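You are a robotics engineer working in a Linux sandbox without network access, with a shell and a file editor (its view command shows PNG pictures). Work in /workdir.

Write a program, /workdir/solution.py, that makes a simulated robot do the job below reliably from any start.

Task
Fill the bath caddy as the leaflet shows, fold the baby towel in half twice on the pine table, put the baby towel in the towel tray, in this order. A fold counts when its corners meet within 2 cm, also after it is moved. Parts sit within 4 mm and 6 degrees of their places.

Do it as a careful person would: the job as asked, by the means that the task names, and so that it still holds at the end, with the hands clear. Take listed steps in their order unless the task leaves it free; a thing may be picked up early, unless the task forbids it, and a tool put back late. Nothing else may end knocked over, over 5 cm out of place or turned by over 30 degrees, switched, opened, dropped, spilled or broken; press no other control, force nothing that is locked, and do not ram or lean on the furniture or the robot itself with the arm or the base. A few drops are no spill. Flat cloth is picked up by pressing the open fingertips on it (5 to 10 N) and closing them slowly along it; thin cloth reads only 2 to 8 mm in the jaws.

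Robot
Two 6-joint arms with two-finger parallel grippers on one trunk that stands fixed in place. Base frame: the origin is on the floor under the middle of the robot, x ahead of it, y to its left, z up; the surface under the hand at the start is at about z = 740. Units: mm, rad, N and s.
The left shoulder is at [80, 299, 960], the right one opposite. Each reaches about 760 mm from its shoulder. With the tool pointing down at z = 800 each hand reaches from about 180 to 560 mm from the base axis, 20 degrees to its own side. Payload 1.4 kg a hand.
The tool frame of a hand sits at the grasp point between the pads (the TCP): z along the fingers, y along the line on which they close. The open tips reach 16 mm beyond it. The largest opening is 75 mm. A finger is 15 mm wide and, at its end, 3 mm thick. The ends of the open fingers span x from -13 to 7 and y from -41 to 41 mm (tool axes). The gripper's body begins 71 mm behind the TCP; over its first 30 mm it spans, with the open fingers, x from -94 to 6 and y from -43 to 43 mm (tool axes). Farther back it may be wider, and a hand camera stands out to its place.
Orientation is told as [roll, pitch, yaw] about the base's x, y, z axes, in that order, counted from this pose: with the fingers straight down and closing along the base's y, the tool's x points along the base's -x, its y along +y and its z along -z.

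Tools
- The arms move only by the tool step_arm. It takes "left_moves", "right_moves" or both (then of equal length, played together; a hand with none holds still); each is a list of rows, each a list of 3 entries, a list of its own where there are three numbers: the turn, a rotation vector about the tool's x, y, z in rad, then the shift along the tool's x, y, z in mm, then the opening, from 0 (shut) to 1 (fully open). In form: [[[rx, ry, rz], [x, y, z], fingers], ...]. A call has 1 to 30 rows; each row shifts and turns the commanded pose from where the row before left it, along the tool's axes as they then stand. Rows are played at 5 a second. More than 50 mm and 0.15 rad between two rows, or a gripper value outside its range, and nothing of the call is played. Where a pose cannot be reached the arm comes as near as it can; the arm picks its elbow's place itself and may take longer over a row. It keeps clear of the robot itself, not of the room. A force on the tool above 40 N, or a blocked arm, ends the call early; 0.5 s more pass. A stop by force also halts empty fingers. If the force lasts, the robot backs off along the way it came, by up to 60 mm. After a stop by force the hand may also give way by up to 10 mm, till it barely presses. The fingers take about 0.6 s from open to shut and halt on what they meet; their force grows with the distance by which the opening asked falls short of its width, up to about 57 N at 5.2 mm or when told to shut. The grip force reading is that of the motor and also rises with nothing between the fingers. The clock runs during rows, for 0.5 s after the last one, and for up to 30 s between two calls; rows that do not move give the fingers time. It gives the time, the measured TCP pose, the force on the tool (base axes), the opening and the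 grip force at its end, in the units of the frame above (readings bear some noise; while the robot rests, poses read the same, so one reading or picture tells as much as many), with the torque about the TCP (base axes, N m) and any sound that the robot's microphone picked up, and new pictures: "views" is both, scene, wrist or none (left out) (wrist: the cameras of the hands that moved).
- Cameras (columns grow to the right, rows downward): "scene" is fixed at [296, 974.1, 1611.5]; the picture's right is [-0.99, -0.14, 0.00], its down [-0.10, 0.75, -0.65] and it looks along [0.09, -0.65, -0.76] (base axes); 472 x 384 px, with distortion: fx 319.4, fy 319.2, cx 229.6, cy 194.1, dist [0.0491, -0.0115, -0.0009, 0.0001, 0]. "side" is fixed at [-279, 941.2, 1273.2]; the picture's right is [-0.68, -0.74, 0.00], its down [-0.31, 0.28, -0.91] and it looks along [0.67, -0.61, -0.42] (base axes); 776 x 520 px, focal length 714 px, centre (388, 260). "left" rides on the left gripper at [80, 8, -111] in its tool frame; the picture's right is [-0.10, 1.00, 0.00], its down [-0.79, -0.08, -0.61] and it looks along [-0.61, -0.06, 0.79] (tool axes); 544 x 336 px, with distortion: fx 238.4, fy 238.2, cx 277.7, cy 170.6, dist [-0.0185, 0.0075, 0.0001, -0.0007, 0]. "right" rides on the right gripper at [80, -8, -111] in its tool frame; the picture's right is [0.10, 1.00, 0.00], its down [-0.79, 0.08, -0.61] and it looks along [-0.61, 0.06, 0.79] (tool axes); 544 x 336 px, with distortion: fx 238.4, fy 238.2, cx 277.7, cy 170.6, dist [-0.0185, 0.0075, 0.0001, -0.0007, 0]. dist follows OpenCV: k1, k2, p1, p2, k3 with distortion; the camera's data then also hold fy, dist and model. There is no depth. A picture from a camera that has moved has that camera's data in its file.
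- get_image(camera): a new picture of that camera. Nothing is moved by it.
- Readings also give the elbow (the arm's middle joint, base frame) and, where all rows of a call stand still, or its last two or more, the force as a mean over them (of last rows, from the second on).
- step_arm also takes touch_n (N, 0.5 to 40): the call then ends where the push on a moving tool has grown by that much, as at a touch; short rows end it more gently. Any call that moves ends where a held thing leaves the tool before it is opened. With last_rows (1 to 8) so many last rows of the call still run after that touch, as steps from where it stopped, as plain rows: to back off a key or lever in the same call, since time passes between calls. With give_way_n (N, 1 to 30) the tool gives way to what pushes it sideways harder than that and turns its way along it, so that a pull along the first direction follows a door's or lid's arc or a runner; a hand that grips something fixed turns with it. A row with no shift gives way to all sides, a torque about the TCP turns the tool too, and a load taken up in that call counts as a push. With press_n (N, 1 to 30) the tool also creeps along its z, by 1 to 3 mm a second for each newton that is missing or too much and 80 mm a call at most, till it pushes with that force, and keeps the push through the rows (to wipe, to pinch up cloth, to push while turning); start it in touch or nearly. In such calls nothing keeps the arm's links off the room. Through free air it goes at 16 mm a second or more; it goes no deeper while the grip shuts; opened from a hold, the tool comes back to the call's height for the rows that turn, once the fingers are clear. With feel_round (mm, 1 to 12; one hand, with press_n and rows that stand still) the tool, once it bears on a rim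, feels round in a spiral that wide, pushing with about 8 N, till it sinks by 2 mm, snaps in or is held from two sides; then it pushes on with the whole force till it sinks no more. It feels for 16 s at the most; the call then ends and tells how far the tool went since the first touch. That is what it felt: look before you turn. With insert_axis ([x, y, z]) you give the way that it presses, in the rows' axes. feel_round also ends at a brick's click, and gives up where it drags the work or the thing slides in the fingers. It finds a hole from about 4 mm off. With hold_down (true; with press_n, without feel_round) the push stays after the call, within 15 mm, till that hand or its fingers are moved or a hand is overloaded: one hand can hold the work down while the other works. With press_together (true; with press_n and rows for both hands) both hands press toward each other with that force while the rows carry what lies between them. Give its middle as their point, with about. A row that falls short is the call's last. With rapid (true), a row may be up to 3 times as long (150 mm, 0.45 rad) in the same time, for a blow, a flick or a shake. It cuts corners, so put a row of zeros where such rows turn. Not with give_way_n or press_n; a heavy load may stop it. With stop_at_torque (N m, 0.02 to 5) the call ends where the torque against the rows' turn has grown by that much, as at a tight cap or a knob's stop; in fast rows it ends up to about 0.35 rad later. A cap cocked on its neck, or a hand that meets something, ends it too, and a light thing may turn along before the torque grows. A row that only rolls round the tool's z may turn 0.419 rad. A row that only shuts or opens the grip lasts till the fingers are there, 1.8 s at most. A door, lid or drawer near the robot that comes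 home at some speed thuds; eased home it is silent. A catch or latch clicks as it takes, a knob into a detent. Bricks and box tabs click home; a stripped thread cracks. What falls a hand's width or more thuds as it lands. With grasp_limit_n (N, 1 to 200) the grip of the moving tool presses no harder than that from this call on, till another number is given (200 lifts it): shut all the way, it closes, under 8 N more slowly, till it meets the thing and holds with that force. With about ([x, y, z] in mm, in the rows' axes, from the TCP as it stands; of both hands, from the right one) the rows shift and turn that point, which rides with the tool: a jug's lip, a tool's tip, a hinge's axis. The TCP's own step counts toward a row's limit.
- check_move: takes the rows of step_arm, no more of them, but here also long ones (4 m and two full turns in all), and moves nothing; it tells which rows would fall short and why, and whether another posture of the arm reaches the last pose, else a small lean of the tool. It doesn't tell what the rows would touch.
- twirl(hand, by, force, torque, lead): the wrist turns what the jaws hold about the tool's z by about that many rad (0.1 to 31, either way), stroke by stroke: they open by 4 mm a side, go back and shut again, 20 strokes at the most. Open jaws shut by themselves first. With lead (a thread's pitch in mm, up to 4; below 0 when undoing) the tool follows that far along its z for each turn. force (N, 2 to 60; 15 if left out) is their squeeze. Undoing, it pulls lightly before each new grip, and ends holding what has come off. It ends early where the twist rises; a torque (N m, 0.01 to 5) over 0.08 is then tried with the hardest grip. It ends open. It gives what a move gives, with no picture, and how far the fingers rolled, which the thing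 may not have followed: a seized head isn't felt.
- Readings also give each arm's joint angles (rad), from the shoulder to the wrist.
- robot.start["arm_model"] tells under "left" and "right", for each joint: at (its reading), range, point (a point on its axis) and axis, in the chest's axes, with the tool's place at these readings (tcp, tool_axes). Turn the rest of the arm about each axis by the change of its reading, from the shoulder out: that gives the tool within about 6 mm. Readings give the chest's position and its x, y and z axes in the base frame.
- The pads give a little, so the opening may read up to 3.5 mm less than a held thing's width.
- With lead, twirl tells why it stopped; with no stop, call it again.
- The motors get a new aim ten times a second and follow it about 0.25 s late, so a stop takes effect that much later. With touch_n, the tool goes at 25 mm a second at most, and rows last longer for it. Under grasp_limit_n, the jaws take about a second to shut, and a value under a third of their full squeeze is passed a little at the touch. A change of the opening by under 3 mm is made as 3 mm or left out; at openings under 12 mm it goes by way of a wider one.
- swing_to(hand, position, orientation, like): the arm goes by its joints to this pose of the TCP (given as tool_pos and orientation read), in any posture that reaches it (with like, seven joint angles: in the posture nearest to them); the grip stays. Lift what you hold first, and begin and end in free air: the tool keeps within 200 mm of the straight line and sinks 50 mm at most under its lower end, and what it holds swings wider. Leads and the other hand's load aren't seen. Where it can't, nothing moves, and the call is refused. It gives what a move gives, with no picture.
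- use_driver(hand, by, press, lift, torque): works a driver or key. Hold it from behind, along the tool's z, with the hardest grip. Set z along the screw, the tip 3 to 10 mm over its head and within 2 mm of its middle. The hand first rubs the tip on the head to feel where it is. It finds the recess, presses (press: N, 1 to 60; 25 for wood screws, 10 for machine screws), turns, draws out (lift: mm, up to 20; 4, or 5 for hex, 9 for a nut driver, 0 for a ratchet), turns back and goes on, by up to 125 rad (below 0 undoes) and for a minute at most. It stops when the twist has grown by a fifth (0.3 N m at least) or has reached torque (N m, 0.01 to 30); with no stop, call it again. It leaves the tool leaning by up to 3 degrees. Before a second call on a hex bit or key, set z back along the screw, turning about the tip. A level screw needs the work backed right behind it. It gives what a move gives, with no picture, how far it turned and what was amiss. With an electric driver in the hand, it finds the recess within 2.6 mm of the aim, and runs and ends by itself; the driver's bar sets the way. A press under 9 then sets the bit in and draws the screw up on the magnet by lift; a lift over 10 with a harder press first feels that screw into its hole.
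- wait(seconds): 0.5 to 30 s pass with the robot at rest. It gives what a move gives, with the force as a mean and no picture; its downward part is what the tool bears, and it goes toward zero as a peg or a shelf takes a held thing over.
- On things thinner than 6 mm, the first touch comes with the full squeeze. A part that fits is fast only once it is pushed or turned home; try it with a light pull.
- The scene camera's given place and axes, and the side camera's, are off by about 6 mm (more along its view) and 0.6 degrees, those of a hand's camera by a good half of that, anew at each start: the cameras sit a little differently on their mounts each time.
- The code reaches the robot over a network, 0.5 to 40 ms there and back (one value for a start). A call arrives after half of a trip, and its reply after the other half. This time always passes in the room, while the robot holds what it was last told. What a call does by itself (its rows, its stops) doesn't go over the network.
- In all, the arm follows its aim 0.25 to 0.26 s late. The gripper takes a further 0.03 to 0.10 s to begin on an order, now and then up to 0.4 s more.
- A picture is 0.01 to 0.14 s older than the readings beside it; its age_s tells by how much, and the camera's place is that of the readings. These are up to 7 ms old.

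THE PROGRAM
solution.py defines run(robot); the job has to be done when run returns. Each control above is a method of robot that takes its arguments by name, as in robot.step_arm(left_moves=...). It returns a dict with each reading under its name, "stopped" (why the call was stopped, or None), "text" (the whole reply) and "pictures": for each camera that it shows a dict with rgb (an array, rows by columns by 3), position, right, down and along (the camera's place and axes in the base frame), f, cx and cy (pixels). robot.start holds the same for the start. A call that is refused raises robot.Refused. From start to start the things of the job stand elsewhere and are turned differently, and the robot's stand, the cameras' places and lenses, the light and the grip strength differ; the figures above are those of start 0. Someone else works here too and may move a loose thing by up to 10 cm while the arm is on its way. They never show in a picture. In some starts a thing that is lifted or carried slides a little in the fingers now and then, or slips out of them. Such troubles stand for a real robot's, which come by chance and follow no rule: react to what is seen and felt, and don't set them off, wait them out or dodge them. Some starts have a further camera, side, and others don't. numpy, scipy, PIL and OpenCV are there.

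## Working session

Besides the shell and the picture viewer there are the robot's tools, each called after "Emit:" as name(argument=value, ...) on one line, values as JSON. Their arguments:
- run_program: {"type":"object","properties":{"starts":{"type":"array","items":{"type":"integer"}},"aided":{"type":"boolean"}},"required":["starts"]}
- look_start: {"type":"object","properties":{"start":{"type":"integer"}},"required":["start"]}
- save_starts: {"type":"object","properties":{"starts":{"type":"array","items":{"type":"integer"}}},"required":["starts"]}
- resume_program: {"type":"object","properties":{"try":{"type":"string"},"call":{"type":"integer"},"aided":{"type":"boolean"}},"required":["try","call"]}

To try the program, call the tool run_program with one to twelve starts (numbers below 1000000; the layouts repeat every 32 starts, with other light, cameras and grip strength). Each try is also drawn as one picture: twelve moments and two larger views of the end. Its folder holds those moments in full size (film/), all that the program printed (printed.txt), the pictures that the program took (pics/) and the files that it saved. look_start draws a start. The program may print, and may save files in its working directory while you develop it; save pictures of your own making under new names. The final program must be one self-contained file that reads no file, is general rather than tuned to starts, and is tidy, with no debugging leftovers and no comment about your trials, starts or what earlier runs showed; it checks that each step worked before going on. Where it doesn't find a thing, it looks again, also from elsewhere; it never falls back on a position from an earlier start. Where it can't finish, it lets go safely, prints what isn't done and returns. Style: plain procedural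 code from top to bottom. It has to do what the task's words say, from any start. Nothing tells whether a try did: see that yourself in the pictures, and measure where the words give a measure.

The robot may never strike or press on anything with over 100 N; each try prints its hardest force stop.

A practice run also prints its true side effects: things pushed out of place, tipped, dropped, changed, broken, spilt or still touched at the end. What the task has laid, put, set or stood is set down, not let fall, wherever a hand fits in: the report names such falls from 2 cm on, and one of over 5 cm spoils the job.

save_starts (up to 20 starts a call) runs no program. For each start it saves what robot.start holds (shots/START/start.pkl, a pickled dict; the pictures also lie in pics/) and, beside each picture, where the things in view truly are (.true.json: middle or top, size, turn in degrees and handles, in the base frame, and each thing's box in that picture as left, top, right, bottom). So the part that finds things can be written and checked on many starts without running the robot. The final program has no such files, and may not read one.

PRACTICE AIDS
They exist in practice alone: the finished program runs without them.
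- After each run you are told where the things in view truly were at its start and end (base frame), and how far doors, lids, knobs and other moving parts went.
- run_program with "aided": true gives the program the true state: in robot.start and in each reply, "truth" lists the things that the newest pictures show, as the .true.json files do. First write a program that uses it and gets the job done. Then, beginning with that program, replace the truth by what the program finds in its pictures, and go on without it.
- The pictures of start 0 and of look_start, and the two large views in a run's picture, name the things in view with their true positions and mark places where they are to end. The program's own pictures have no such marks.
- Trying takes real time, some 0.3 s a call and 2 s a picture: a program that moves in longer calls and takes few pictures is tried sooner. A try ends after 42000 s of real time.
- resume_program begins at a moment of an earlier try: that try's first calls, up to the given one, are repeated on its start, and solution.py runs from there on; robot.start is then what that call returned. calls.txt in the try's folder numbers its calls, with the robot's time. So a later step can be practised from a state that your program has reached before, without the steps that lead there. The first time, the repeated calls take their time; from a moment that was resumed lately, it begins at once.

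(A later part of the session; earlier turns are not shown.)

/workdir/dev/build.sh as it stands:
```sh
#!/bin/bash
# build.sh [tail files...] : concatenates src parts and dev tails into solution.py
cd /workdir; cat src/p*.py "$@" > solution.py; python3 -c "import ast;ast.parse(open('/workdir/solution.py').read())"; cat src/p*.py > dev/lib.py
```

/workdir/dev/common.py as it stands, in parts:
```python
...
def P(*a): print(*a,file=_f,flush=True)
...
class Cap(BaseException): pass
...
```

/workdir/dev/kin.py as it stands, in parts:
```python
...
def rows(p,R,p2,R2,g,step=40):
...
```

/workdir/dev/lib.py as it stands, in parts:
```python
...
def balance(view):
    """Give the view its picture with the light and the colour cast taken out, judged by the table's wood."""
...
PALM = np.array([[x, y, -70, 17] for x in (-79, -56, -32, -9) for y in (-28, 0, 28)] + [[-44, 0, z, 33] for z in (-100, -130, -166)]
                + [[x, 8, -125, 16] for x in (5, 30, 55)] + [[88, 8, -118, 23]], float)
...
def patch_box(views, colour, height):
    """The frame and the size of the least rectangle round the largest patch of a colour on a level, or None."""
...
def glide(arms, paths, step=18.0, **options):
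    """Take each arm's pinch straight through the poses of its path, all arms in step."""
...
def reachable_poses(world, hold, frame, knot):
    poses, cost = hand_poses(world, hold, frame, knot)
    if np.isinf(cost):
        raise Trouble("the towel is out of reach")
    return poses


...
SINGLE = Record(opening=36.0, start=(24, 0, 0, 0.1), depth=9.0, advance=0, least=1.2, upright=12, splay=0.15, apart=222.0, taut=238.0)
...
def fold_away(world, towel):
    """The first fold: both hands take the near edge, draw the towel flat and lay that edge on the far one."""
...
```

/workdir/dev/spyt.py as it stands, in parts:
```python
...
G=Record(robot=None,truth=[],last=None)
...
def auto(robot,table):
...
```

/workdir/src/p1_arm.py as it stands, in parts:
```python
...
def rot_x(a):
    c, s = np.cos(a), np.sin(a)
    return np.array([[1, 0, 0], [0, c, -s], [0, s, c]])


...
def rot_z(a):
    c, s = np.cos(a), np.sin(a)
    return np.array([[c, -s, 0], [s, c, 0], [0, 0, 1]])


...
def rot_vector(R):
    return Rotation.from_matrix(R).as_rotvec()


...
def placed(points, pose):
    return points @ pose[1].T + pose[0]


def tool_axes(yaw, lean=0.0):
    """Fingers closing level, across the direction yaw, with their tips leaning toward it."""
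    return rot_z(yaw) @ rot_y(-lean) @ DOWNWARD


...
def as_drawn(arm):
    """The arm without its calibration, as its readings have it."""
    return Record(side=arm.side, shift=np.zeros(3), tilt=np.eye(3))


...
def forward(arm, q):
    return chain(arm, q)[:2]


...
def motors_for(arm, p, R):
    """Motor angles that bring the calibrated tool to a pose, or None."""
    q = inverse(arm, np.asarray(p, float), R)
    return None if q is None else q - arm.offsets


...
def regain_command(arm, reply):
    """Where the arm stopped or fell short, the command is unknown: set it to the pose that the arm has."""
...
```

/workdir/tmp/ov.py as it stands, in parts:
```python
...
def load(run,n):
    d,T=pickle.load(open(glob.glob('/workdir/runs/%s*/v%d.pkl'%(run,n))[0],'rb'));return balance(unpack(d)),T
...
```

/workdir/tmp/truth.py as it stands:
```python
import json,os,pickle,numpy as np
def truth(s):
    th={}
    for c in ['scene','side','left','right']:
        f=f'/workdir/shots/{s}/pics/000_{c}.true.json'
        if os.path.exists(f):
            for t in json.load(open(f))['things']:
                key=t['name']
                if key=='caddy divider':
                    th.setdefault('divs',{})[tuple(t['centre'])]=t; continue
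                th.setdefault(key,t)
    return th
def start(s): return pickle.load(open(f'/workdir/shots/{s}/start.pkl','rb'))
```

View /workdir/tmp/a.png

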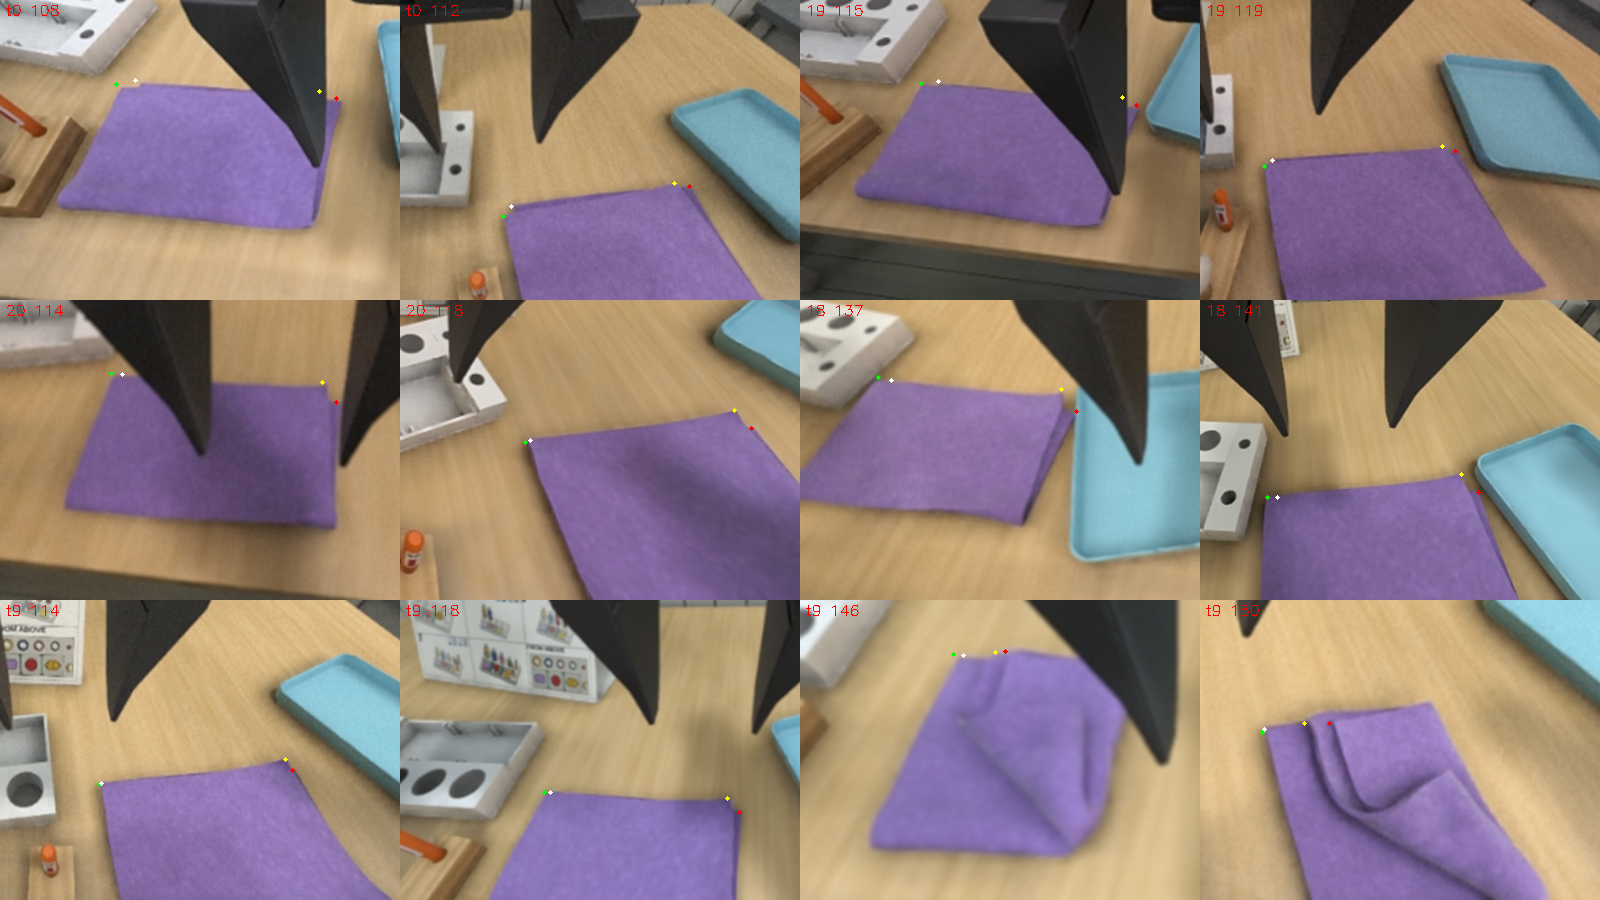

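```bash
cd /workdir && cat > tmp/tc.py <<'E'
import sys,re,glob,numpy as np
def f(v): return '(%3d %3d %3d)'%tuple(np.round(v))
for d in sorted(glob.glob('/workdir/runs/%s*'%sys.argv[1]),key=lambda d:int(d.split('start')[-1])):
    L=open(d+'/log.txt').read().split('\n');stage=None;rows=[]
    for i,l in enumerate(L):
        if l.startswith('STAGE'): stage=int(l.split()[1])
        if stage==int(sys.argv[2]) and l.startswith(' EDGE') and 'yaw' in l and not rows: yaw=np.radians(float(re.search(r'yaw (\S+)',l).group(1)))
        if stage==2 and l.startswith('TRAY ') and 'yaw' in l: ty=np.radians(float(re.search(r'yaw (\S+)',l).group(1)))
        if stage==int(sys.argv[2]) and l.startswith('SNAP') and '[' in l:
            c=np.array(l[l.index('[')+1:l.index(']')].split(),float).reshape(4,3);a=ty if stage==2 and len(rows)>=2 else yaw
            R=np.array([[np.cos(a),-np.sin(a),0],[np.sin(a),np.cos(a),0],[0,0,1]]);r=(c-c[3])@R
            rows.append('  %-6s L2%s L3%s L4%s L1 %s'%(l.split()[1],f(r[0]),f(r[1]),f(r[2]),c[3]-[0,0,740]))
    if rows: print(d[-7:]);print('\n'.join(rows))
E
python3 tmp/tc.py 071 2; for s in 0 9 19 20 26; do grep -A9 "STAGE 1" runs/071_start$s/log.txt | grep -E "EDGE|SNAP carry|CARRY" | cut -c1-110 | tail -5; done
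```

```text
_start0
  grip   L2(-16  12   7) L3(  4   3   9) L4(  2  -1  15) L1 [459.  91.   3.]
  carry  L2(-16  12   7) L3(  4   2   9) L4(  2  -2  15) L1 [456.  54.   3.]
  carry  L2(-15  14   6) L3(  5   3   7) L4(  8  -9  11) L1 [528. -65.   3.]
  carry  L2(-16   6   8) L3(  4   0   9) L4( 10 -16  12) L1 [ 553. -175.    7.]
  tray   L2(-17   7   7) L3(  4   0   9) L4( 10 -16  12) L1 [ 554. -175.    7.]
start12
  grip   L2( -6   6   4) L3(  3   6   5) L4(-20  -7  20) L1 [464. 191.   3.]
  carry  L2( -6   5   4) L3(  3   5   6) L4(-20 -10  21) L1 [458. 155.   3.]
  carry  L2( -6   5   3) L3(  3   7   3) L4(-15  -8  19) L1 [473. -41.   3.]
  carry  L2( -4   3   5) L3(  3   4   7) L4(-13 -17  20) L1 [ 436. -157.    7.]
  tray   L2( -4   2   5) L3(  3   4   7) L4(-12 -18  20) L1 [ 437. -156.    7.]
start15
  grip   L2( -8  10   6) L3( -1   3   4) L4(-19   2  21) L1 [478. 161.   3.]
  carry  L2( -8  10   6) L3( -1   4   4) L4(-20   2  22) L1 [473. 124.   3.]
  carry  L2( -8  12   5) L3( -1   5   4) L4(-16   7  19) L1 [478. -32.   3.]
  carry  L2( -7   8   5) L3(  1   3   5) L4( -8  -8  21) L1 [ 485. -146.    7.]
  tray   L2( -7   8   5) L3(  1   3   5) L4( -7 -10  21) L1 [ 486. -145.    7.]
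start18
  grip   L2( -5  10   4) L3(  1  13   6) L4(-16   2  19) L1 [457. 244.   3.]
  carry  L2( -5  10   5) L3(  2  13   7) L4(-16   2  20) L1 [451. 207.   3.]
  carry  L2( -5  10   4) L3(  4  14   6) L4(-14   3  18) L1 [420.  67.   3.]
  carry  L2( -4   5   6) L3(  3   8   8) L4( -9  -9  19) L1 [449. -48.   7.]
  tray   L2( -4   4   6) L3(  4   7   8) L4( -7 -11  19) L1 [449. -47.   7.]
start20
  grip   L2( -6   9   4) L3(  1  11   6) L4(-14   3  20) L1 [469.  31.   3.]
  carry  L2( -6   9   5) L3(  1  12   6) L4(-14   3  20) L1 [465. -12.   3.]
  carry  L2( -6   9   4) L3(  3  11   5) L4(-11   1  18) L1 [ 525. -222.    3.]
  carry  L2( -5   7   5) L3(  2   9   8) L4( -8  -4  19) L1 [ 580. -328.    7.]
  tray   L2( -6   8   4) L3(  1  10   8) L4( -6  -5  19) L1 [ 581. -327.    7.]
start26
  grip   L2(-11  10   8) L3(  6  -1   2) L4(-14   0  20) L1 [469. 110.   3.]
  carry  L2(-11  10   8) L3(  6  -1   3) L4(-15   0  20) L1 [470.  75.   3.]
  carry  L2(-11  11   6) L3(  7   2   1) L4(  6 -12  17) L1 [ 639. -122.    3.]
  carry  L2(-11   6   7) L3(  6   2   2) L4(  6 -15  18) L1 [ 578. -229.    7.]
  tray   L2(-11   6   7) L3(  6   1   2) L4(  7 -16  18) L1 [ 580. -226.    7.]
start31
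  grip   L2( -6  14   7) L3(  2   8  11) L4(  0   0  17) L1 [449. 218.   3.]
  carry  L2( -5  14   7) L3(  2   7  12) L4( -1  -1  17) L1 [452. 174.   3.]
  carry  L2( -4  15   5) L3(  3  10   9) L4(  2  -1  16) L1 [562. -36.   3.]
  carry  L2( -3  10   7) L3(  6   6  12) L4(  8  -9  17) L1 [ 612. -132.    7.]
  tray   L2( -3  10   7) L3(  5   5  12) L4(  8  -9  17) L1 [ 612. -131.    7.]
 CARRY 127 [('r', 3.8, array([ 0.7,  3.2, -1. ]), array([5. , 0.1]))]
SNAP carry 128 [ 439  108  750  451 -102  845  445 -110  848  455   96  743] 868.0 0.4
 EDGE 130 [362.   99.2] yaw 3.0 half 84.2 moved [-35.2  -0.7] true [(0, -5, 77), (3, 8, 93)]
 CARRY 131 [('r', 3.8, array([-1. , -2.2, -1. ]), array([ 4.5, 10.2]))]
SNAP carry 132 [439 108 750 460  77 787 449  72 799 455  96 743] 804.0 0.26
 CARRY 129 [('r', 3.2, array([0.7, 3.1, 0.6]), array([-0.,  0.]))]
SNAP carry 130 [ 443  116  749  450  -82  849  431 -109  836  448  111  743] 868.0 0.41
 EDGE 132 None
 CARRY 133 [('r', 3.2, array([ 1. , -1.5,  1.1]), array([-0.,  0.]))]
SNAP carry 134 [443 116 749 445  66 783 438  44 792 448 112 743] 802.0 0.3
 CARRY 134 [('r', 3.9, array([-0.5,  5.5, -0.2]), array([ 5. , -0.2]))]
SNAP carry 135 [ 486  113  751  484 -104  845  481 -107  841  499  102  743] 871.0 0.4
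 EDGE 137 None
 CARRY 138 [('r', 3.9, array([ 1.4, -2.5, -0.9]), array([5.1, 9.9]))]
SNAP carry 139 [486 113 751 507  36 789 489  18 761 499 102 743] 813.0 0.31
 CARRY 133 [('r', 4.0, array([0.8, 7.6, 2.4]), array([-0.,  0.]))]
SNAP carry 134 [ 460   39  750  475 -131  856  447 -147  860  466   30  743] 872.0 0.36
 EDGE 136 [377.   36.2] yaw 1.5 half 83.7 moved [-11.4   3.4] true [(0, -1, 83), (3, 9, 89)]
 CARRY 137 [('r', 4.0, array([ 1.2, -0.3, -1.3]), array([ 0.1, -5. ]))]
SNAP carry 138 [460  39 750 466  30 780 447   3 799 466  30 743] 804.0 0.27
 CARRY 128 [('r', 3.7, array([-0.7,  5. , -1. ]), array([5. , 0.1]))]
SNAP carry 129 [455 124 751 467 -80 847 445 -92 850 467 114 743] 865.0 0.4
 EDGE 131 [371.3 114.5] yaw 3.2 half 82.9 moved [-37.7   6.3] true [(0, -5, 84), (3, 6, 96)]
 CARRY 132 [('r', 3.7, array([-1.6, -3.9, -1.2]), array([ 4.4, 10.2]))]
SNAP carry 133 [455 124 751 467 104 781 447  79 803 467 114 743] 803.0 0.27
```

```bash
cd /workdir && cat > tmp/t1.py <<'E'
import sys,re,glob,numpy as np
def f(v): return '('+' '.join('%3d'%x for x in np.round(v))+')'
def nums(s): return np.array(re.findall(r'-?\d+\.?\d*',s),float)
for run in sys.argv[1].split(','):
  for d in sorted(glob.glob('/workdir/runs/%s*'%run),key=lambda d:int(d.split('start')[-1])):
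    L=open(d+'/log.txt').read().split('\n')
    ks=[i for i,l in enumerate(L) if l.startswith('SNAP fold1')]
    if not ks: continue
    i=ks[-1];C=lambda l:nums(l[l.index('[')+1:l.index(']')]).reshape(4,3)
    c=C(L[i]);e=c[3]-c[2];a=np.arctan2(e[1],e[0])-np.pi/2;R=np.array([[np.cos(a),-np.sin(a),0],[np.sin(a),np.cos(a),0],[0,0,1]])
    back=L[:i][::-1];k=C(next(l for l in back if l.startswith('SNAP carry')));m=nums(next(l for l in back if l.startswith(' CARRY')))[1:].reshape(2,6)
    ed=[l for l in back if l.startswith(' EDGE')][:2];tr=[nums(l[l.index('true'):]).reshape(-1,3)[:,1:] if 'true' in l else np.zeros((2,2)) for l in ed]
    g=next(l for l in back if l.startswith(' GRIP'));gm=nums(g[g.index("[('"):]).reshape(2,5)
    print(d[-11:].replace('_start',' '),'near',f(tr[1].ravel()),'pr',f(gm[:,:3].ravel()),'far',f(tr[0].ravel()),'miss',f(m[:,1:4].ravel()),'knot',f((k[0]-k[3])@R),f((k[1]-k[2])@R),'end',f((c[0]-c[3])@R),f((c[1]-c[2])@R),'w %d'%np.linalg.norm(e),f(m[:,5]))
E
python3 tmp/t1.py 059,071; grep -A14 -m1 "STAGE 0" runs/071_start31/log.txt | cut -c1-200 | tail -9; sed -n 96,108p runs/071_start31/calls.txt | cut -c1-150
```

```text
/059 9 near (  0 131   1 -128) pr ( -2   2   1  -1  -2   3) far (  4 128   1 -132) miss (  2  -7  -1   1   6   3) knot (-21  10  34) (-25  21  35) end ( -2   4   6) ( 12  14  18) w 259 ( 20  60)
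059 12 near (  1 129  -4 -126) pr ( -3   2  -1  -2  -2   1) far (  4 130   0 -128) miss ( -1  -6  -3   2   8   1) knot (-27   9  33) (-22  26  34) end ( -8  12   8) ( 16  21  17) w 258 ( -5  25)
059 15 near ( -1 129  -2 -125) pr ( -3   4  -3  -1  -2   4) far (  4 128   1 -130) miss (  2  -6   2   3   7   2) knot (-24   8  40) (-22  26  35) end ( -6   8   8) ( 17  18  15) w 258 ( -5  30)
059 18 near (  0 129  -2 -126) pr ( -6   1  -1  -2  -2   0) far (  1 127   0 -131) miss (  2  -4  -1   0  12   2) knot (-25   2  40) (-27  29  37) end ( -4  12   7) ( 18  23  14) w 258 (-20  25)
059 19 near (  0 128   1 -131) pr ( -4   0   1  -2  -1  -3) far ( -2 130  -1 -129) miss ( -1  -7   2   3   8   1) knot (-25  13  36) (-24  20  50) end ( -7  11   8) (  5  17   6) w 259 (-15  15)
059 20 near ( -1 132   1 -128) pr ( -1   2   2  -3   0   1) far (  1 126   0 -133) miss (  3  -8   1   2   6   1) knot (-24   1  37) (-28  17  33) end ( -4   5   7) (  4  14  13) w 259 (-15  15)
059 23 near ( -1 129  -2 -131) pr ( -3   2   0  -1  -3   4) far (  5 135   2 -125) miss (  2  -8   1   0   4   1) knot (-25  13  37) (-23  27  40) end ( -6  10   7) ( 10  22   8) w 259 ( 20  60)
059 26 near (  0 129   5 -131) pr ( -5   2  -1  -1  -3   1) far ( -2 129  -1 -130) miss (  3  -8   1   3   8   2) knot (-26  11  38) (-21  26  34) end ( -7  11   8) ( 19  25  14) w 259 (-10  20)
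/071 0 near (  0 132   1 -127) pr ( -4   2   0  -2  -3   1) far ( -1 128  -1 -131) miss (  0  -7  -1   3  10   2) knot (-30  11  35) (-23  26  46) end (-15  14   7) (  5  23   5) w 259 (-10  20)
/071 8 near (  1 130   0 -128) pr ( -2   0   2   0  -2   1) far (  4 131  -1 -127) miss (  2  -6   3   2  12   4) knot (-30  10  37) (-24  28  39) end ( -7  12   7) ( 19  23  14) w 259 (-15  20)
/071 9 near (  0 131   0 -128) pr ( -3   2   0   0  -3   3) far (  5 129   0 -129) miss (  2  -8  -1   0   7   2) knot (-23  10  33) (-28  22  34) end ( -4   4   6) (  9  15  18) w 259 ( 15  48)
071 12 near (  0 129  -4 -126) pr ( -4   2  -1  -2  -2   1) far (  5 129   1 -129) miss (  0  -7  -2   2   7   1) knot (-29   6  34) (-24  24  35) end ( -5   9   8) ( 14  19  16) w 257 ( -5  25)
071 15 near ( -1 130  -2 -125) pr ( -2   3  -4  -1  -2   3) far (  4 129   1 -130) miss (  1  -6   0   3   7   1) knot (-27  10  39) (-23  26  34) end ( -8   9   8) ( 14  23  16) w 258 ( -5  25)
071 16 near (  0 129   1 -126) pr ( -1   1   1  -2  -2   3) far (  3 125   2 -134) miss ( -1  -3   0   1   2   1) knot (-27  10  34) (-23  21  32) end ( -6   5   6) (  8  14  17) w 259 ( 20  60)
071 18 near ( -1 127  -3 -128) pr ( -5   2   0  -2  -1   1) far (  3 130   0 -129) miss (  5  -5   0   3  11   4) knot (-24   3  41) (-24  27  36) end ( -3  11   7) ( 18  22  15) w 258 (-15  20)
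071 19 near ( -1 128   1 -131) pr ( -4  -1   0  -3  -1  -2) far ( -1 130  -1 -129) miss (  0  -5   0   1   8   3) knot (-28  15  35) (-27  19  51) end (-12  13   8) (  5  19   5) w 259 (-15  15)
071 20 near ( -1 132   1 -128) pr ( -1   2   0  -2   0   2) far (  0 129   0 -130) miss (  3  -8   2   4   8   3) knot (-27   7  36) (-27  22  35) end ( -6  10   7) ( 15  20  14) w 259 (-15  15)
071 23 near ( -2 130   3 -130) pr ( -3   1  -1  -1  -3   5) far (  0 132   0 -126) miss (  3  -8   2   1   7   1) knot (-26  14  38) (-26  27  33) end ( -8  15   7) ( 16  25  11) w 258 ( 20  56)
071 26 near (  2 129   5 -130) pr ( -5   2  -2  -1  -3   1) far ( -4 128  -2 -130) miss (  3  -8   1   3   9   1) knot (-28  11  38) (-24  28  33) end (-10  11   8) ( 15  25  17) w 258 (-10  20)
071 31 near (  0 123   0 -128) pr ( -2   0  -4  -3  -7  -3) far (  0 134  -2 -125) miss (  2  -5   1   1  -1  -1) knot (-28  16  53) (-24  23  48) end ( -6  15   8) (  6  20   5) w 259 (-15  15)
 CARRY 87 [('l', 2.3, array([ 1.3, -4.2,  0.4]), array([15.1, -4.4])), ('r', 2.3, array([1.7, 9.3, 0.9]), array([ 4.2, 20. ]))]
SNAP carry 88 [315 240 759 326 -13 766 639  -6 743 629 253 743] 769.0 0.96
 CARRY 89 [('l', 2.3, array([  13.5,   -2.6, -127.5]), array([ 0.2, -5. ])), ('r', 2.3, array([  12.1,   10.7, -121.2]), array([-0.9, 19.8]))]
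SNAP carry 90 [238 235 777 249 -18 790 562 -17 743 555 242 743] 790.0 0.96
 EDGE 94 None
 CARRY 95 [('l', 2.3, array([-189.6,  -26.4,  -34.8]), array([ 0.2, -5. ])), ('r', 2.3, array([-193.5,   -9.6,    3.9]), array([-0.9, 19.8]))]
SNAP carry 96 [239 233 747 248 -17 790 562 -17 743 554 242 743] 790.0 0.97
 pre 96
SNAP fold1 100 [237 226 745 223 -21 739 562 -17 743 554 242 743] 750.0 0.99
96 140.2 s get_image
97 141.6 s step_arm
98 142.3 s step_arm
99 143.1 s step_arm
100 143.1 s get_image
101 143.9 s step_arm
102 145.1 s step_arm
103 145.8 s swing_to
104 149.2 s step_arm
105 150.2 s wait
106 150.2 s get_image
107 151.1 s step_arm
108 154.7 s step_arm
```

```bash
cd /workdir && ls runs/071_start31/ | tr '\n' ' '; cat runs/071_start31/printed.txt | head; cat > dev/tail_f.py <<'E'
def run(robot):
    robot,L,Rt=auto(robot,[('071_start31',88)]);world=robot.extra
    f=robot.r.step_arm
    P(L.q*100,Rt.q*100)
    fold=(np.array([297,110,740.]),rot_z(.03))
    hold=Record(**vars(SINGLE),arms=[L,Rt],asides=[-.05,.2])
    ps=[reachable_poses(world,hold,fold,k) for k in [(-65,0,25,0),(-65,0,166,0)]]
    for p in ps: P([(x[0],x[1][:2,2]*100,motors_for(a,*x)*100) for a,x in zip(hold.arms,p)])
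    r=glide(hold.arms,list(zip(*ps)),learn=0);P(r['text'][:900]);P(L.q*100,Rt.q*100,L.command*100,Rt.command*100)
E
grep " GRIP" runs/071_start31/log.txt | head -1; dev/build.sh dev/common.py dev/spyt.py dev/watch.py dev/tail_f.py
```

```text
calls.txt film film.png log.txt pics printed.txt solution.py state100.pkl state119.pkl state126.pkl state130.pkl state146.pkl state159.pkl state161.pkl state163.pkl state169.pkl state173.pkl state189.pkl state199.pkl state201.pkl state205.pkl state209.pkl state225.pkl state239.pkl state241.pkl state243.pkl state247.pkl state251.pkl state256.pkl state53.pkl state73.pkl state86.pkl state88.pkl state90.pkl state96.pkl v106.pkl v111.pkl v115.pkl v119.pkl v134.pkl v138.pkl v142.pkl v146.pkl v153.pkl v155.pkl v165.pkl v167.pkl v177.pkl v181.pkl v185.pkl v189.pkl v195.pkl v203.pkl v213.pkl v217.pkl v221.pkl v225.pkl v229.pkl v235.pkl v245.pkl v256.pkl v57.pkl v61.pkl v65.pkl v69.pkl v73.pkl v80.pkl v82.pkl v92.pkl v94.pkl  GRIP 85 [2.3, 2.3] [-0.05, 0.2] l s0.10  c0.0 [('l', array([-3.6,  3.2, -2.9]), array([10.1, -4.6])), ('r', array([-2.9, -1.3, -1.8]), array([ 9. , 20.2]))]
```

Emit:
resume_program(try="071_start31", call=88, aided=true)

```text
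start 31: the program ran to its end; ended at 139 s after 2 calls; force stops 0; side effects: bp towel is still touched; picture: runs/072_start31/film.png
truly, at the start (base frame, mm): bath caddy middle [509.0, 408.0, 760.0], turned -90.0 degrees; bath foam bottle middle [723.0, 521.0, 802.0], turned 11.0 degrees; shampoo bottle middle [512.0, 754.0, 799.0], turned -78.0 degrees; body milk bottle middle [631.0, 451.0, 794.0], turned 102.0 degrees; massage oil bottle middle [339.0, 673.0, 789.0], turned -131.0 degrees; caddy divider middle [443.0, 653.0, 769.0], turned -120.0 degrees; caddy divider middle [417.0, 607.0, 769.0], turned -120.0 degrees; baby soap middle [578.0, 628.0, 752.0], turned 126.0 degrees; cream jar middle [303.0, 498.0, 763.0], turned -23.0 degrees; little duck middle [382.0, 453.0, 764.0], turned -96.0 degrees; baby hairbrush middle [327.0, 341.0, 805.0], turned -98.0 degrees; bath thermometer middle [389.0, 334.0, 797.0], turned -98.0 degrees; baby towel middle [475.0, 118.0, 745.0], its own corners [[301.0, 240.0, 743.0], [313.0, -19.0, 743.0], [647.0, 18.0, 743.0], [640.0, 244.0, 743.0]], 95% lying open; pine table top [645.0, 250.0, 740.0], turned -90.0 degrees; towel tray top [560.0, -205.0, 744.0], turned -59.0 degrees; slotted block middle [430.0, 630.0, 750.0], turned -120.0 degrees
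truly, at the end (base frame, mm): bath caddy middle [509.0, 408.0, 760.0], turned -90.0 degrees; bath foam bottle middle [723.0, 521.0, 802.0], turned 11.0 degrees; shampoo bottle middle [512.0, 754.0, 799.0], turned -78.0 degrees; body milk bottle middle [631.0, 451.0, 794.0], turned 102.0 degrees; massage oil bottle middle [339.0, 673.0, 789.0], turned -131.0 degrees; caddy divider middle [443.0, 653.0, 769.0], turned -120.0 degrees; caddy divider middle [417.0, 607.0, 769.0], turned -120.0 degrees; baby soap middle [578.0, 628.0, 752.0], turned 126.0 degrees; cream jar middle [303.0, 498.0, 763.0], turned -23.0 degrees; little duck middle [382.0, 453.0, 764.0], turned -96.0 degrees; baby hairbrush middle [327.0, 341.0, 805.0], turned -98.0 degrees; bath thermometer middle [389.0, 334.0, 797.0], turned -98.0 degrees; baby towel middle [333.0, 107.0, 793.0], its own corners [[237.0, 233.0, 907.0], [244.0, -21.0, 911.0], [478.0, -21.0, 743.0], [476.0, 238.0, 743.0]], 73% lying open; pine table top [645.0, 250.0, 740.0], turned -90.0 degrees; towel tray top [560.0, -205.0, 744.0], turned -59.0 degrees; brush block middle [358.0, 339.0, 756.0], turned -98.0 degrees
```

```bash
cd /workdir && cat runs/072*/log.txt | cut -c1-900
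```

```text
resumed 0.5 ('071_start31', 88)
[-51.4  21.4 251.9  16.9  -7.7 108.4] [ 88.6  64.1 181.7  44.4 -11.8 -74.2]
[(array([228.5, 226.6, 777. ]), array([ 0.1, -5. ]), array([-67.5,   6.6, 265.2,  31.6,  -1.5,  92.6])), (array([235.6, -12.3, 777. ]), array([-0.6, 19.9]), array([104.2,  48.9, 205.3,  40.2, -11.7, -57.6]))]
[(array([228.5, 226.6, 918. ]), array([ 0.1, -5. ]), array([-66.8, -28.8, 228.6, 103.7,  -1.5,  93.3])), (array([235.6, -12.3, 918. ]), array([-0.6, 19.9]), array([103.9,  23.9, 177.6,  92.9, -11.8, -57.9]))]
t: 138.7
left_tool_pos: [240.0, 207.3, 928.4]
left_orientation: [0.117, -0.083, -1.611]
left_force: [1.1, -0.9, -5.0]
left_ft_torque: [0.01, -0.22, -0.03]
left_gripper_width: 2.3
left_finger_force: 54.1
left_joint angles: [0.653, -0.304, 0.0, 2.283, 1.019, 1.569, -0.955]
left_elbow: [12.9, 336.0, 1212.0]
right_tool_pos: [242.3, -1.8, 923.0]
right_orientation: [-0.042, -0.265, 1.637]
right_force: [0.1, 0.9, -4.5]
right_ft_torque: [0.2, -0.06, -0.05]
right_gripper_width: 2.3
right_finger_force: 54.3
right_joint angles: [1.037, 0.227, 0.0, 1.785, 0.885, 1.457, -0.581]
right_elbow: [100.0, -232.0, 1216.9]
left joints allow a turn about the tool's z of: [1.047, -3.316]
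right joints allow a turn about the tool's z of: [2.793, -1.396]
chest position: [-0.2, 0.2, 960.0]
chest axes: [[1.0, 0.0, 0.0], [0.0, 1.0, 0.0], [0.0, 0.0, 1.0]]
[-65.3 -30.2 228.1 101.9   0.   95.3] [103.7  22.8 178.4  88.6 -11.3 -58.1] [-66.2 -30.6 226.6 105.7   0.   94. ] [103.4  21.2 175.   95.1  -9.9 -59. ]
```

```bash
cd /workdir && grep -A4 -m1 "STAGE 0" runs/071_start31/log.txt | cut -c1-200; sed -n 87,91p runs/071_start31/calls.txt; cat > dev/tail_f.py <<'E'
def run(robot):
    robot,L,Rt=auto(robot,[('071_start31',73)]);world=robot.extra
    o=globals()['play']
    def pl(tracks,**k):
        r=o(tracks,**k);d=max(np.abs(t[0].command-t[0].q).max() for t in tracks)
        if d>.15:
            P(G.robot.n,r['text'][:1500]);P([(t[0].q*100,t[0].command*100) for t in tracks]);P([np.array(t[1][:8])*100 for t in tracks]);raise Cap()
        return r
    globals()['play']=pl
    views=[]
    for n in (61,65,69,73):
        d=dict(pickle.load(open('/workdir/runs/071_start31/v%d.pkl'%n,'rb'))[0]);d['rgb']=cv2.imdecode(d['rgb'],1);d['hidden']=cv2.imdecode(d['hidden'],0)>0;views.append(balance(Record(**d)))
    box=patch_box(views,'purple',8)
    try: fold_away(world,Record(views=views,frame=box[0],size=box[1],folds=0))
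    except Cap: pass
E
dev/build.sh dev/common.py dev/spyt.py dev/watch.py dev/tail_f.py
```

```text
STAGE 0 73
 EDGE 73 [302.1 111. ] yaw 2.5 half 126.6 moved [2.5 0.4] true [(0, 4, 129), (1, 5, -130)]
 lane [291.9 110.6] [0. 0.]
 EDGE 82 [304.8 112.5] yaw 2.1 half 128.3 moved [2.8 1.3] true [(0, 1, 128), (1, 3, -132)]
 GRIP 85 [2.3, 2.3] [-0.05, 0.2] l s0.10  c0.0 [('l', array([-3.6,  3.2, -2.9]), array([10.1, -4.6])), ('r', array([-2.9, -1.3, -1.8]), array([ 9. , 20.2]))]
87 135.2 s step_arm
88 135.2 s get_image
89 137.0 s step_arm
90 137.1 s get_image
91 138.1 s wait
```

Emit:
resume_program(try="071_start31", call=73, aided=true)

```text
start 31: the program ran to its end; ended at 137 s after 17 calls; force stops 0; side effects: bp towel is still touched; picture: runs/073_start31/film.png
truly, at the start (base frame, mm): bath caddy middle [509.0, 408.0, 760.0], turned -90.0 degrees; bath foam bottle middle [723.0, 521.0, 802.0], turned 11.0 degrees; shampoo bottle middle [512.0, 754.0, 799.0], turned -78.0 degrees; body milk bottle middle [631.0, 451.0, 794.0], turned 102.0 degrees; massage oil bottle middle [339.0, 673.0, 789.0], turned -131.0 degrees; caddy divider middle [443.0, 653.0, 769.0], turned -120.0 degrees; caddy divider middle [417.0, 607.0, 769.0], turned -120.0 degrees; baby soap middle [578.0, 628.0, 752.0], turned 126.0 degrees; cream jar middle [303.0, 498.0, 763.0], turned -23.0 degrees; little duck middle [382.0, 453.0, 764.0], turned -96.0 degrees; baby hairbrush middle [327.0, 341.0, 805.0], turned -98.0 degrees; bath thermometer middle [389.0, 334.0, 797.0], turned -98.0 degrees; baby towel middle [475.0, 118.0, 745.0], its own corners [[301.0, 240.0, 743.0], [313.0, -19.0, 743.0], [647.0, 18.0, 743.0], [640.0, 244.0, 743.0]], 95%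 lying open; pine table top [645.0, 250.0, 740.0], turned -90.0 degrees; towel tray top [560.0, -205.0, 744.0], turned -59.0 degrees; slotted block middle [430.0, 630.0, 750.0], turned -120.0 degrees
truly, at the end (base frame, mm): bath caddy middle [509.0, 408.0, 760.0], turned -90.0 degrees; bath foam bottle middle [723.0, 521.0, 802.0], turned 11.0 degrees; shampoo bottle middle [512.0, 754.0, 799.0], turned -78.0 degrees; body milk bottle middle [631.0, 451.0, 794.0], turned 102.0 degrees; massage oil bottle middle [339.0, 673.0, 789.0], turned -131.0 degrees; caddy divider middle [443.0, 653.0, 769.0], turned -120.0 degrees; caddy divider middle [417.0, 607.0, 769.0], turned -120.0 degrees; baby soap middle [578.0, 628.0, 752.0], turned 126.0 degrees; cream jar middle [303.0, 498.0, 763.0], turned -23.0 degrees; little duck middle [382.0, 453.0, 764.0], turned -96.0 degrees; baby hairbrush middle [327.0, 341.0, 805.0], turned -98.0 degrees; bath thermometer middle [389.0, 334.0, 797.0], turned -98.0 degrees; baby towel middle [394.0, 110.0, 748.0], its own corners [[239.0, 235.0, 778.0], [249.0, -18.0, 791.0], [564.0, -16.0, 743.0], [556.0, 242.0, 743.0]], 98% lying open; pine table top [645.0, 250.0, 740.0], turned -90.0 degrees; towel tray top [560.0, -205.0, 744.0], turned -59.0 degrees; brush block middle [358.0, 339.0, 756.0], turned -98.0 degrees
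```

```bash
cd /workdir && cat runs/073*/log.txt | cut -c1-400 | tail -48
```

```text
resumed 0.3 ('071_start31', 73)
 EDGE 74 (array([302.1, 111. , 743. ]), np.float64(126.62524846079972))
 lane [291.9 110.6] [0. 0.]
 EDGE 83 [304.7 112.5] yaw 2.1 half 128.4 moved [2.6 1.3] true [(0, 1, 128), (1, 3, -132)]
 GRIP 86 [2.3, 2.3] [-0.05, 0.2] l s0.10  c0.0 [('l', array([-3.6,  2. , -3.2]), array([10.2, -4.6])), ('r', array([-2.7, -2.5, -1.2]), array([ 9. , 20.2]))]
SNAP grip 87 [313 237 747 324 -10 758 640  -5 743 629 253 743] 758.0 0.97
 CARRY 88 [('l', 2.3, array([ 2. , -3.6,  1.1]), array([15.1, -4.4])), ('r', 2.3, array([1.2, 8.8, 2.9]), array([ 4.2, 20. ]))]
SNAP carry 89 [316 241 760 325 -12 768 640  -5 743 629 253 743] 770.0 0.96
90 t: 137.0
left_tool_pos: [240.8, 205.8, 798.2]
left_orientation: [0.119, -0.077, -1.597]
left_force: [2.5, 0.5, -4.0]
left_ft_torque: [0.01, -0.22, -0.13]
left_gripper_width: 2.3
left_finger_force: 54.0
left_joint angles: [0.663, 0.003, 0.0, 2.628, 0.368, 1.581, -0.93]
left_elbow: [76.1, 287.0, 1223.9]
left hand out of reach, approached as far as the arm can: row 6 (row 6: the arm would meet the other arm; short by 8.0 mm and 0.017 rad)
right_tool_pos: [245.2, 3.0, 801.3]
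right_orientation: [-0.035, -0.267, 1.653]
right_force: [0.5, -0.6, -3.7]
right_ft_torque: [0.08, -0.2, 0.03]
right_gripper_width: 2.3
right_finger_force: 54.0
right_joint angles: [1.033, 0.442, 0.0, 2.023, 0.436, 1.445, -0.6]
right_elbow: [128.0, -185.8, 1199.1]
left joints allow a turn about the tool's z of: [0.0, -3.316]
right joints allow a turn about the tool's z of: [2.793, -1.047]
chest position: [-0.2, 0.2, 960.0]
chest axes: [[1.0, 0.0, 0.0], [0.0, 1.0, 0.0], [0.0, 0.0, 1.0]]
[(array([-66.2,   0.3, 262.9,  36.9,  -0.9,  93.1]), array([-69.6, -32.7, 227.9, 106.2,   0.1,  88.4])), (array([103.3,  44.2, 202.3,  43.7, -12.5, -60. ]), array([105.4,  20.4, 175.9,  94.9, -10.1, -57. ]))]
[array([[-55.3,  16.4, 255.4,  22.2,  -6. , 103.6],
       [-58. ,  13.5, 258.1,  25.2,  -4.7, 100.6],
       [-61. ,  10.7, 260.7,  28.1,  -3.3,  97.4],
       [-64.2,   7.9, 263.2,  31. ,  -1.7,  94. ],
       [-67.6,   5.2, 265.7,  33.6,   0.1,  90.4],
       [-67.9,  -2.5, 260.1,  44. ,   0.1,  90.1],
       [-68.1,  -9.4, 256.9,  54. ,   0.1,  89.9],
       [-68.4, -15.3, 253.2,  63.7,   0.1,  89.6]]), array([[ 92.3,  57.3, 188.9,  41.2, -12.3, -70.1],
       [ 95. ,  54.5, 193.6,  40.4, -12.3, -67.4],
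       [ 97.8,  51.8, 198. ,  39.6, -13.4, -64.6],
       [100.7,  49.3, 202.1,  39. , -13.6, -61.7],
       [103.9,  46.8, 206.1,  38.4, -13.7, -58.5],
       [104. ,  42.2, 199.9,  49.3, -13.7, -58.3],
       [104.2,  37.9, 197.8,  55.6, -13.7, -58.2],
       [104.4,  34. , 195.3,  62. , -13.7, -58. ]])]
```

```bash
cd /workdir && cat > dev/tail_f.py <<'E'
def run(robot):
    import re
    robot,L,Rt=auto(robot,[('071_start31',73)])
    for a in (L,Rt): regain_command(a,robot.wait(seconds=.5))
    def pose(a,x,y,z,aside,yaw=0): return np.array([x,y,z]),rot_z(yaw)@rot_x(aside)@tool_axes(a.side*np.pi/2)
    for x,z,al,ar,yc in [(250,900,0,0,100),(250,900,-.05,.25,100),(250,800,-.1,.25,100),(350,800,-.15,.15,50),(400,830,.2,.6,30),(250,900,-.3,.3,30)]:
        rows={};P0={}
        for a,s in((L,al),(Rt,ar)):
            cur=forward(as_drawn(a),a.q);way=[pose(a,x,yc+a.side*170,950,s)]+[pose(a,x,yc+a.side*d,z,s) for d in np.arange(130,60,-2.5)];rr=[]
            for p,R in way: rr.append([rot_vector(cur[1].T@R).tolist(),(cur[1].T@(p-cur[0])).tolist(),0.0]);cur=(p,R)
            rows[a.hand+'_moves']=rr;P0[a.hand]=way
        t=robot.check_move(**rows)['text'];m=re.search(r'row (\d+)[^;]*other arm',t);k=int(m.group(1))-1 if m else -1
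        c=[placed(np.array([80,8*a.side,-111.]),P0[a.hand][k]) for a in (L,Rt)]
        P(x,z,al,ar,'tcp',P0['left'][k][0][1]-P0['right'][k][0][1],'cam',c[0]-c[1],t[:160].replace('\n',' '))
E
dev/build.sh dev/common.py dev/spyt.py dev/watch.py dev/tail_f.py
```

```text
(no output)
```

Emit:
resume_program(try="071_start31", call=73, aided=true)

```text
start 31: the program ran to its end; ended at 114 s after 11 calls; force stops 0; side effects: none; picture: runs/074_start31/film.png
truly, at the start (base frame, mm): bath caddy middle [509.0, 408.0, 760.0], turned -90.0 degrees; bath foam bottle middle [723.0, 521.0, 802.0], turned 11.0 degrees; shampoo bottle middle [512.0, 754.0, 799.0], turned -78.0 degrees; body milk bottle middle [631.0, 451.0, 794.0], turned 102.0 degrees; massage oil bottle middle [339.0, 673.0, 789.0], turned -131.0 degrees; caddy divider middle [443.0, 653.0, 769.0], turned -120.0 degrees; caddy divider middle [417.0, 607.0, 769.0], turned -120.0 degrees; baby soap middle [578.0, 628.0, 752.0], turned 126.0 degrees; cream jar middle [303.0, 498.0, 763.0], turned -23.0 degrees; little duck middle [382.0, 453.0, 764.0], turned -96.0 degrees; baby hairbrush middle [327.0, 341.0, 805.0], turned -98.0 degrees; bath thermometer middle [389.0, 334.0, 797.0], turned -98.0 degrees; baby towel middle [475.0, 118.0, 745.0], its own corners [[301.0, 240.0, 743.0], [313.0, -19.0, 743.0], [647.0, 18.0, 743.0], [640.0, 244.0, 743.0]], 95% lying open; pine table top [645.0, 250.0, 740.0], turned -90.0 degrees; towel tray top [560.0, -205.0, 744.0], turned -59.0 degrees; slotted block middle [430.0, 630.0, 750.0], turned -120.0 degrees
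truly, at the end (base frame, mm): bath caddy middle [509.0, 408.0, 760.0], turned -90.0 degrees; bath foam bottle middle [723.0, 521.0, 802.0], turned 11.0 degrees; shampoo bottle middle [512.0, 754.0, 799.0], turned -78.0 degrees; body milk bottle middle [631.0, 451.0, 794.0], turned 102.0 degrees; massage oil bottle middle [339.0, 673.0, 789.0], turned -131.0 degrees; caddy divider middle [443.0, 653.0, 769.0], turned -120.0 degrees; caddy divider middle [417.0, 607.0, 769.0], turned -120.0 degrees; baby soap middle [578.0, 628.0, 752.0], turned 126.0 degrees; cream jar middle [303.0, 498.0, 763.0], turned -23.0 degrees; little duck middle [382.0, 453.0, 764.0], turned -96.0 degrees; baby hairbrush middle [327.0, 341.0, 805.0], turned -98.0 degrees; bath thermometer middle [389.0, 334.0, 797.0], turned -98.0 degrees; baby towel middle [475.0, 118.0, 745.0], its own corners [[301.0, 240.0, 743.0], [313.0, -19.0, 743.0], [647.0, 18.0, 743.0], [640.0, 244.0, 743.0]], 95% lying open; pine table top [645.0, 250.0, 740.0], turned -90.0 degrees; towel tray top [560.0, -205.0, 744.0], turned -59.0 degrees; brush block middle [358.0, 339.0, 756.0], turned -98.0 degrees
```

```bash
cd /workdir && cat runs/074*/log.txt | cut -c1-260 | tail -8
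```

```text
REGAIN 75 left None [ -6.6  20.9 -20.8  17.7 -14.4 -11.9]
REGAIN 77 right None [ -5.2  24.1 -23.7  20.7 -14.8  14.6]
250 900 0 0 tcp 125.0 cam [  0. -35.   0.] right hand would fall short: row 1, 2, 3, 4, 5, 6, 7, 8, 9, 10, 11, 12, 13, 14, 15, 16, 17, 18, 19, 20, 21, 22, 23, 24, 25, 26, 27, 28, 29 (row 1: joint 6 at it
250 900 -0.05 0.25 tcp 125.0 cam [  0.    0.6 -12.5] right hand would fall short: row 1, 2, 3, 4, 5, 6, 7, 8, 9, 10, 11, 12, 13, 14, 15, 16, 17, 18, 19, 20, 21, 22, 23, 24, 25, 26, 27, 28, 29 (row 1: joint 6 at it
250 800 -0.1 0.25 tcp 125.0 cam [ 0.   6.4 -8.9] right hand would fall short: row 1, 2, 3, 4, 5, 6, 7, 8, 9, 10, 11, 12, 13, 14, 15, 16, 17, 18, 19, 20, 21, 22, 23, 24, 25, 26, 27, 28, 29 (row 1: joint 6 at it
350 800 -0.15 0.15 tcp 125.0 cam [ 0. -0.  0.] right hand would fall short: row 5, 6, 7, 8, 9, 10, 11, 12, 13, 14, 15, 16, 17, 18, 19, 20, 21, 22, 23, 24, 25, 26, 27, 28, 29 (row 5: joint 6 at its end (1 is 
400 830 0.2 0.6 tcp 125.0 cam [  0.   21.2 -43.9] left hand would fall short: row 23, 24, 25, 26, 27, 28, 29 (row 23: joint 6 at its end (1 is at the shoulder); short by 4.0 mm and 0.017 rad; no clear posture r
250 900 -0.3 0.3 tcp 125.0 cam [ 0.  37.8  0. ] left hand would fall short: row 23, 24, 25, 26, 27, 28, 29 (row 23: joint 6 at its end (1 is at the shoulder); short by 4.0 mm and 0.0 rad; no clear posture rea
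```

```bash
cd /workdir && sed -i 's/tool_axes(a.side\*np.pi\/2)/tool_axes(-a.side*np.pi\/2)/' dev/tail_f.py; dev/build.sh dev/common.py dev/spyt.py dev/watch.py dev/tail_f.py
```

```text
(no output)
```

Emit:
resume_program(try="071_start31", call=73, aided=true)

```text
start 31: the program ran to its end; ended at 114 s after 11 calls; force stops 0; side effects: none; picture: runs/075_start31/film.png
truly, at the start (base frame, mm): bath caddy middle [509.0, 408.0, 760.0], turned -90.0 degrees; bath foam bottle middle [723.0, 521.0, 802.0], turned 11.0 degrees; shampoo bottle middle [512.0, 754.0, 799.0], turned -78.0 degrees; body milk bottle middle [631.0, 451.0, 794.0], turned 102.0 degrees; massage oil bottle middle [339.0, 673.0, 789.0], turned -131.0 degrees; caddy divider middle [443.0, 653.0, 769.0], turned -120.0 degrees; caddy divider middle [417.0, 607.0, 769.0], turned -120.0 degrees; baby soap middle [578.0, 628.0, 752.0], turned 126.0 degrees; cream jar middle [303.0, 498.0, 763.0], turned -23.0 degrees; little duck middle [382.0, 453.0, 764.0], turned -96.0 degrees; baby hairbrush middle [327.0, 341.0, 805.0], turned -98.0 degrees; bath thermometer middle [389.0, 334.0, 797.0], turned -98.0 degrees; baby towel middle [475.0, 118.0, 745.0], its own corners [[301.0, 240.0, 743.0], [313.0, -19.0, 743.0], [647.0, 18.0, 743.0], [640.0, 244.0, 743.0]], 95% lying open; pine table top [645.0, 250.0, 740.0], turned -90.0 degrees; towel tray top [560.0, -205.0, 744.0], turned -59.0 degrees; slotted block middle [430.0, 630.0, 750.0], turned -120.0 degrees
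truly, at the end (base frame, mm): bath caddy middle [509.0, 408.0, 760.0], turned -90.0 degrees; bath foam bottle middle [723.0, 521.0, 802.0], turned 11.0 degrees; shampoo bottle middle [512.0, 754.0, 799.0], turned -78.0 degrees; body milk bottle middle [631.0, 451.0, 794.0], turned 102.0 degrees; massage oil bottle middle [339.0, 673.0, 789.0], turned -131.0 degrees; caddy divider middle [443.0, 653.0, 769.0], turned -120.0 degrees; caddy divider middle [417.0, 607.0, 769.0], turned -120.0 degrees; baby soap middle [578.0, 628.0, 752.0], turned 126.0 degrees; cream jar middle [303.0, 498.0, 763.0], turned -23.0 degrees; little duck middle [382.0, 453.0, 764.0], turned -96.0 degrees; baby hairbrush middle [327.0, 341.0, 805.0], turned -98.0 degrees; bath thermometer middle [389.0, 334.0, 797.0], turned -98.0 degrees; baby towel middle [475.0, 118.0, 745.0], its own corners [[301.0, 240.0, 743.0], [313.0, -19.0, 743.0], [647.0, 18.0, 743.0], [640.0, 244.0, 743.0]], 95% lying open; pine table top [645.0, 250.0, 740.0], turned -90.0 degrees; towel tray top [560.0, -205.0, 744.0], turned -59.0 degrees; brush block middle [358.0, 339.0, 756.0], turned -98.0 degrees
```

```bash
cd /workdir && cat runs/075*/log.txt | cut -c1-110 | tail -6
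```

```text
250 900 0 0 tcp 125.0 cam [  0. 285.   0.] every row is in reach
250 900 -0.05 0.25 tcp 125.0 cam [  0.  315.4  19.1] every row is in reach
250 800 -0.1 0.25 tcp 125.0 cam [  0.  320.7  14.7] every row is in reach
350 800 -0.15 0.15 tcp 125.0 cam [  0.  316.4   0. ] every row is in reach
400 830 0.2 0.6 tcp 125.0 cam [  0.  310.1  78.2] every row is in reach
250 900 -0.3 0.3 tcp 125.0 cam [  0.  343.5   0. ] every row is in reach
```

```bash
cd /workdir && dev/build.sh && cat > tmp/g3.py <<'E'
from data import *
import re
def pg(L,R,ql,qr):
    a=placed(PALM[:,:3],forward(as_drawn(L),ql));b=placed(PALM[:,:3],forward(as_drawn(R),qr))
    return (np.linalg.norm(a[:,None]-b,axis=2)-PALM[:,3,None]-PALM[:,3]).min()
for d in sorted(glob.glob('/workdir/runs/071*')):
    t=open(d+'/log.txt').read();t=t[:t.index('SNAP fold1')];o=[]
    for n in re.findall(r'SNAP (?:grip|carry) (\d+)',t):
        A=pickle.load(open(d+'/state%s.pkl'%n,'rb'))[0];L,R=Record(**A[0]),Record(**A[1])
        o.append('%3.0f/%3.0f/%3.0f'%(pg(L,R,L.q,R.q),pg(L,R,L.command,R.command),pg(Record(side=1),Record(side=-1),L.q+L.offsets,R.q+R.offsets)))
    print(d[-7:],' '.join(o))
E
python3 tmp/g3.py
```

```text
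_start0  49/ 64/ 41  59/ 62/ 53  64/ 74/ 54  57/ 61/ 54
start12 
start15 
start16 
start18 
start19  50/ 60/ 55  60/ 67/ 64  71/ 79/ 69  58/ 62/ 64
start20  49/ 64/ 51  58/ 67/ 60  67/ 74/ 61  58/ 65/ 60
start23  80/ 92/ 80  91/ 94/ 90  99/103/ 89  93/ 98/ 87
start26  37/ 49/ 46  47/ 58/ 55  52/ 61/ 57  46/ 51/ 54
start31  26/ 35/ 36  39/ 48/ 48  38/ 46/ 49  49/ 46/ 57
_start8  57/ 70/ 58  66/ 72/ 66  70/ 81/ 68  68/ 78/ 66
_start9  66/ 71/ 71  75/ 74/ 80  76/ 79/ 81  79/ 86/ 78
```

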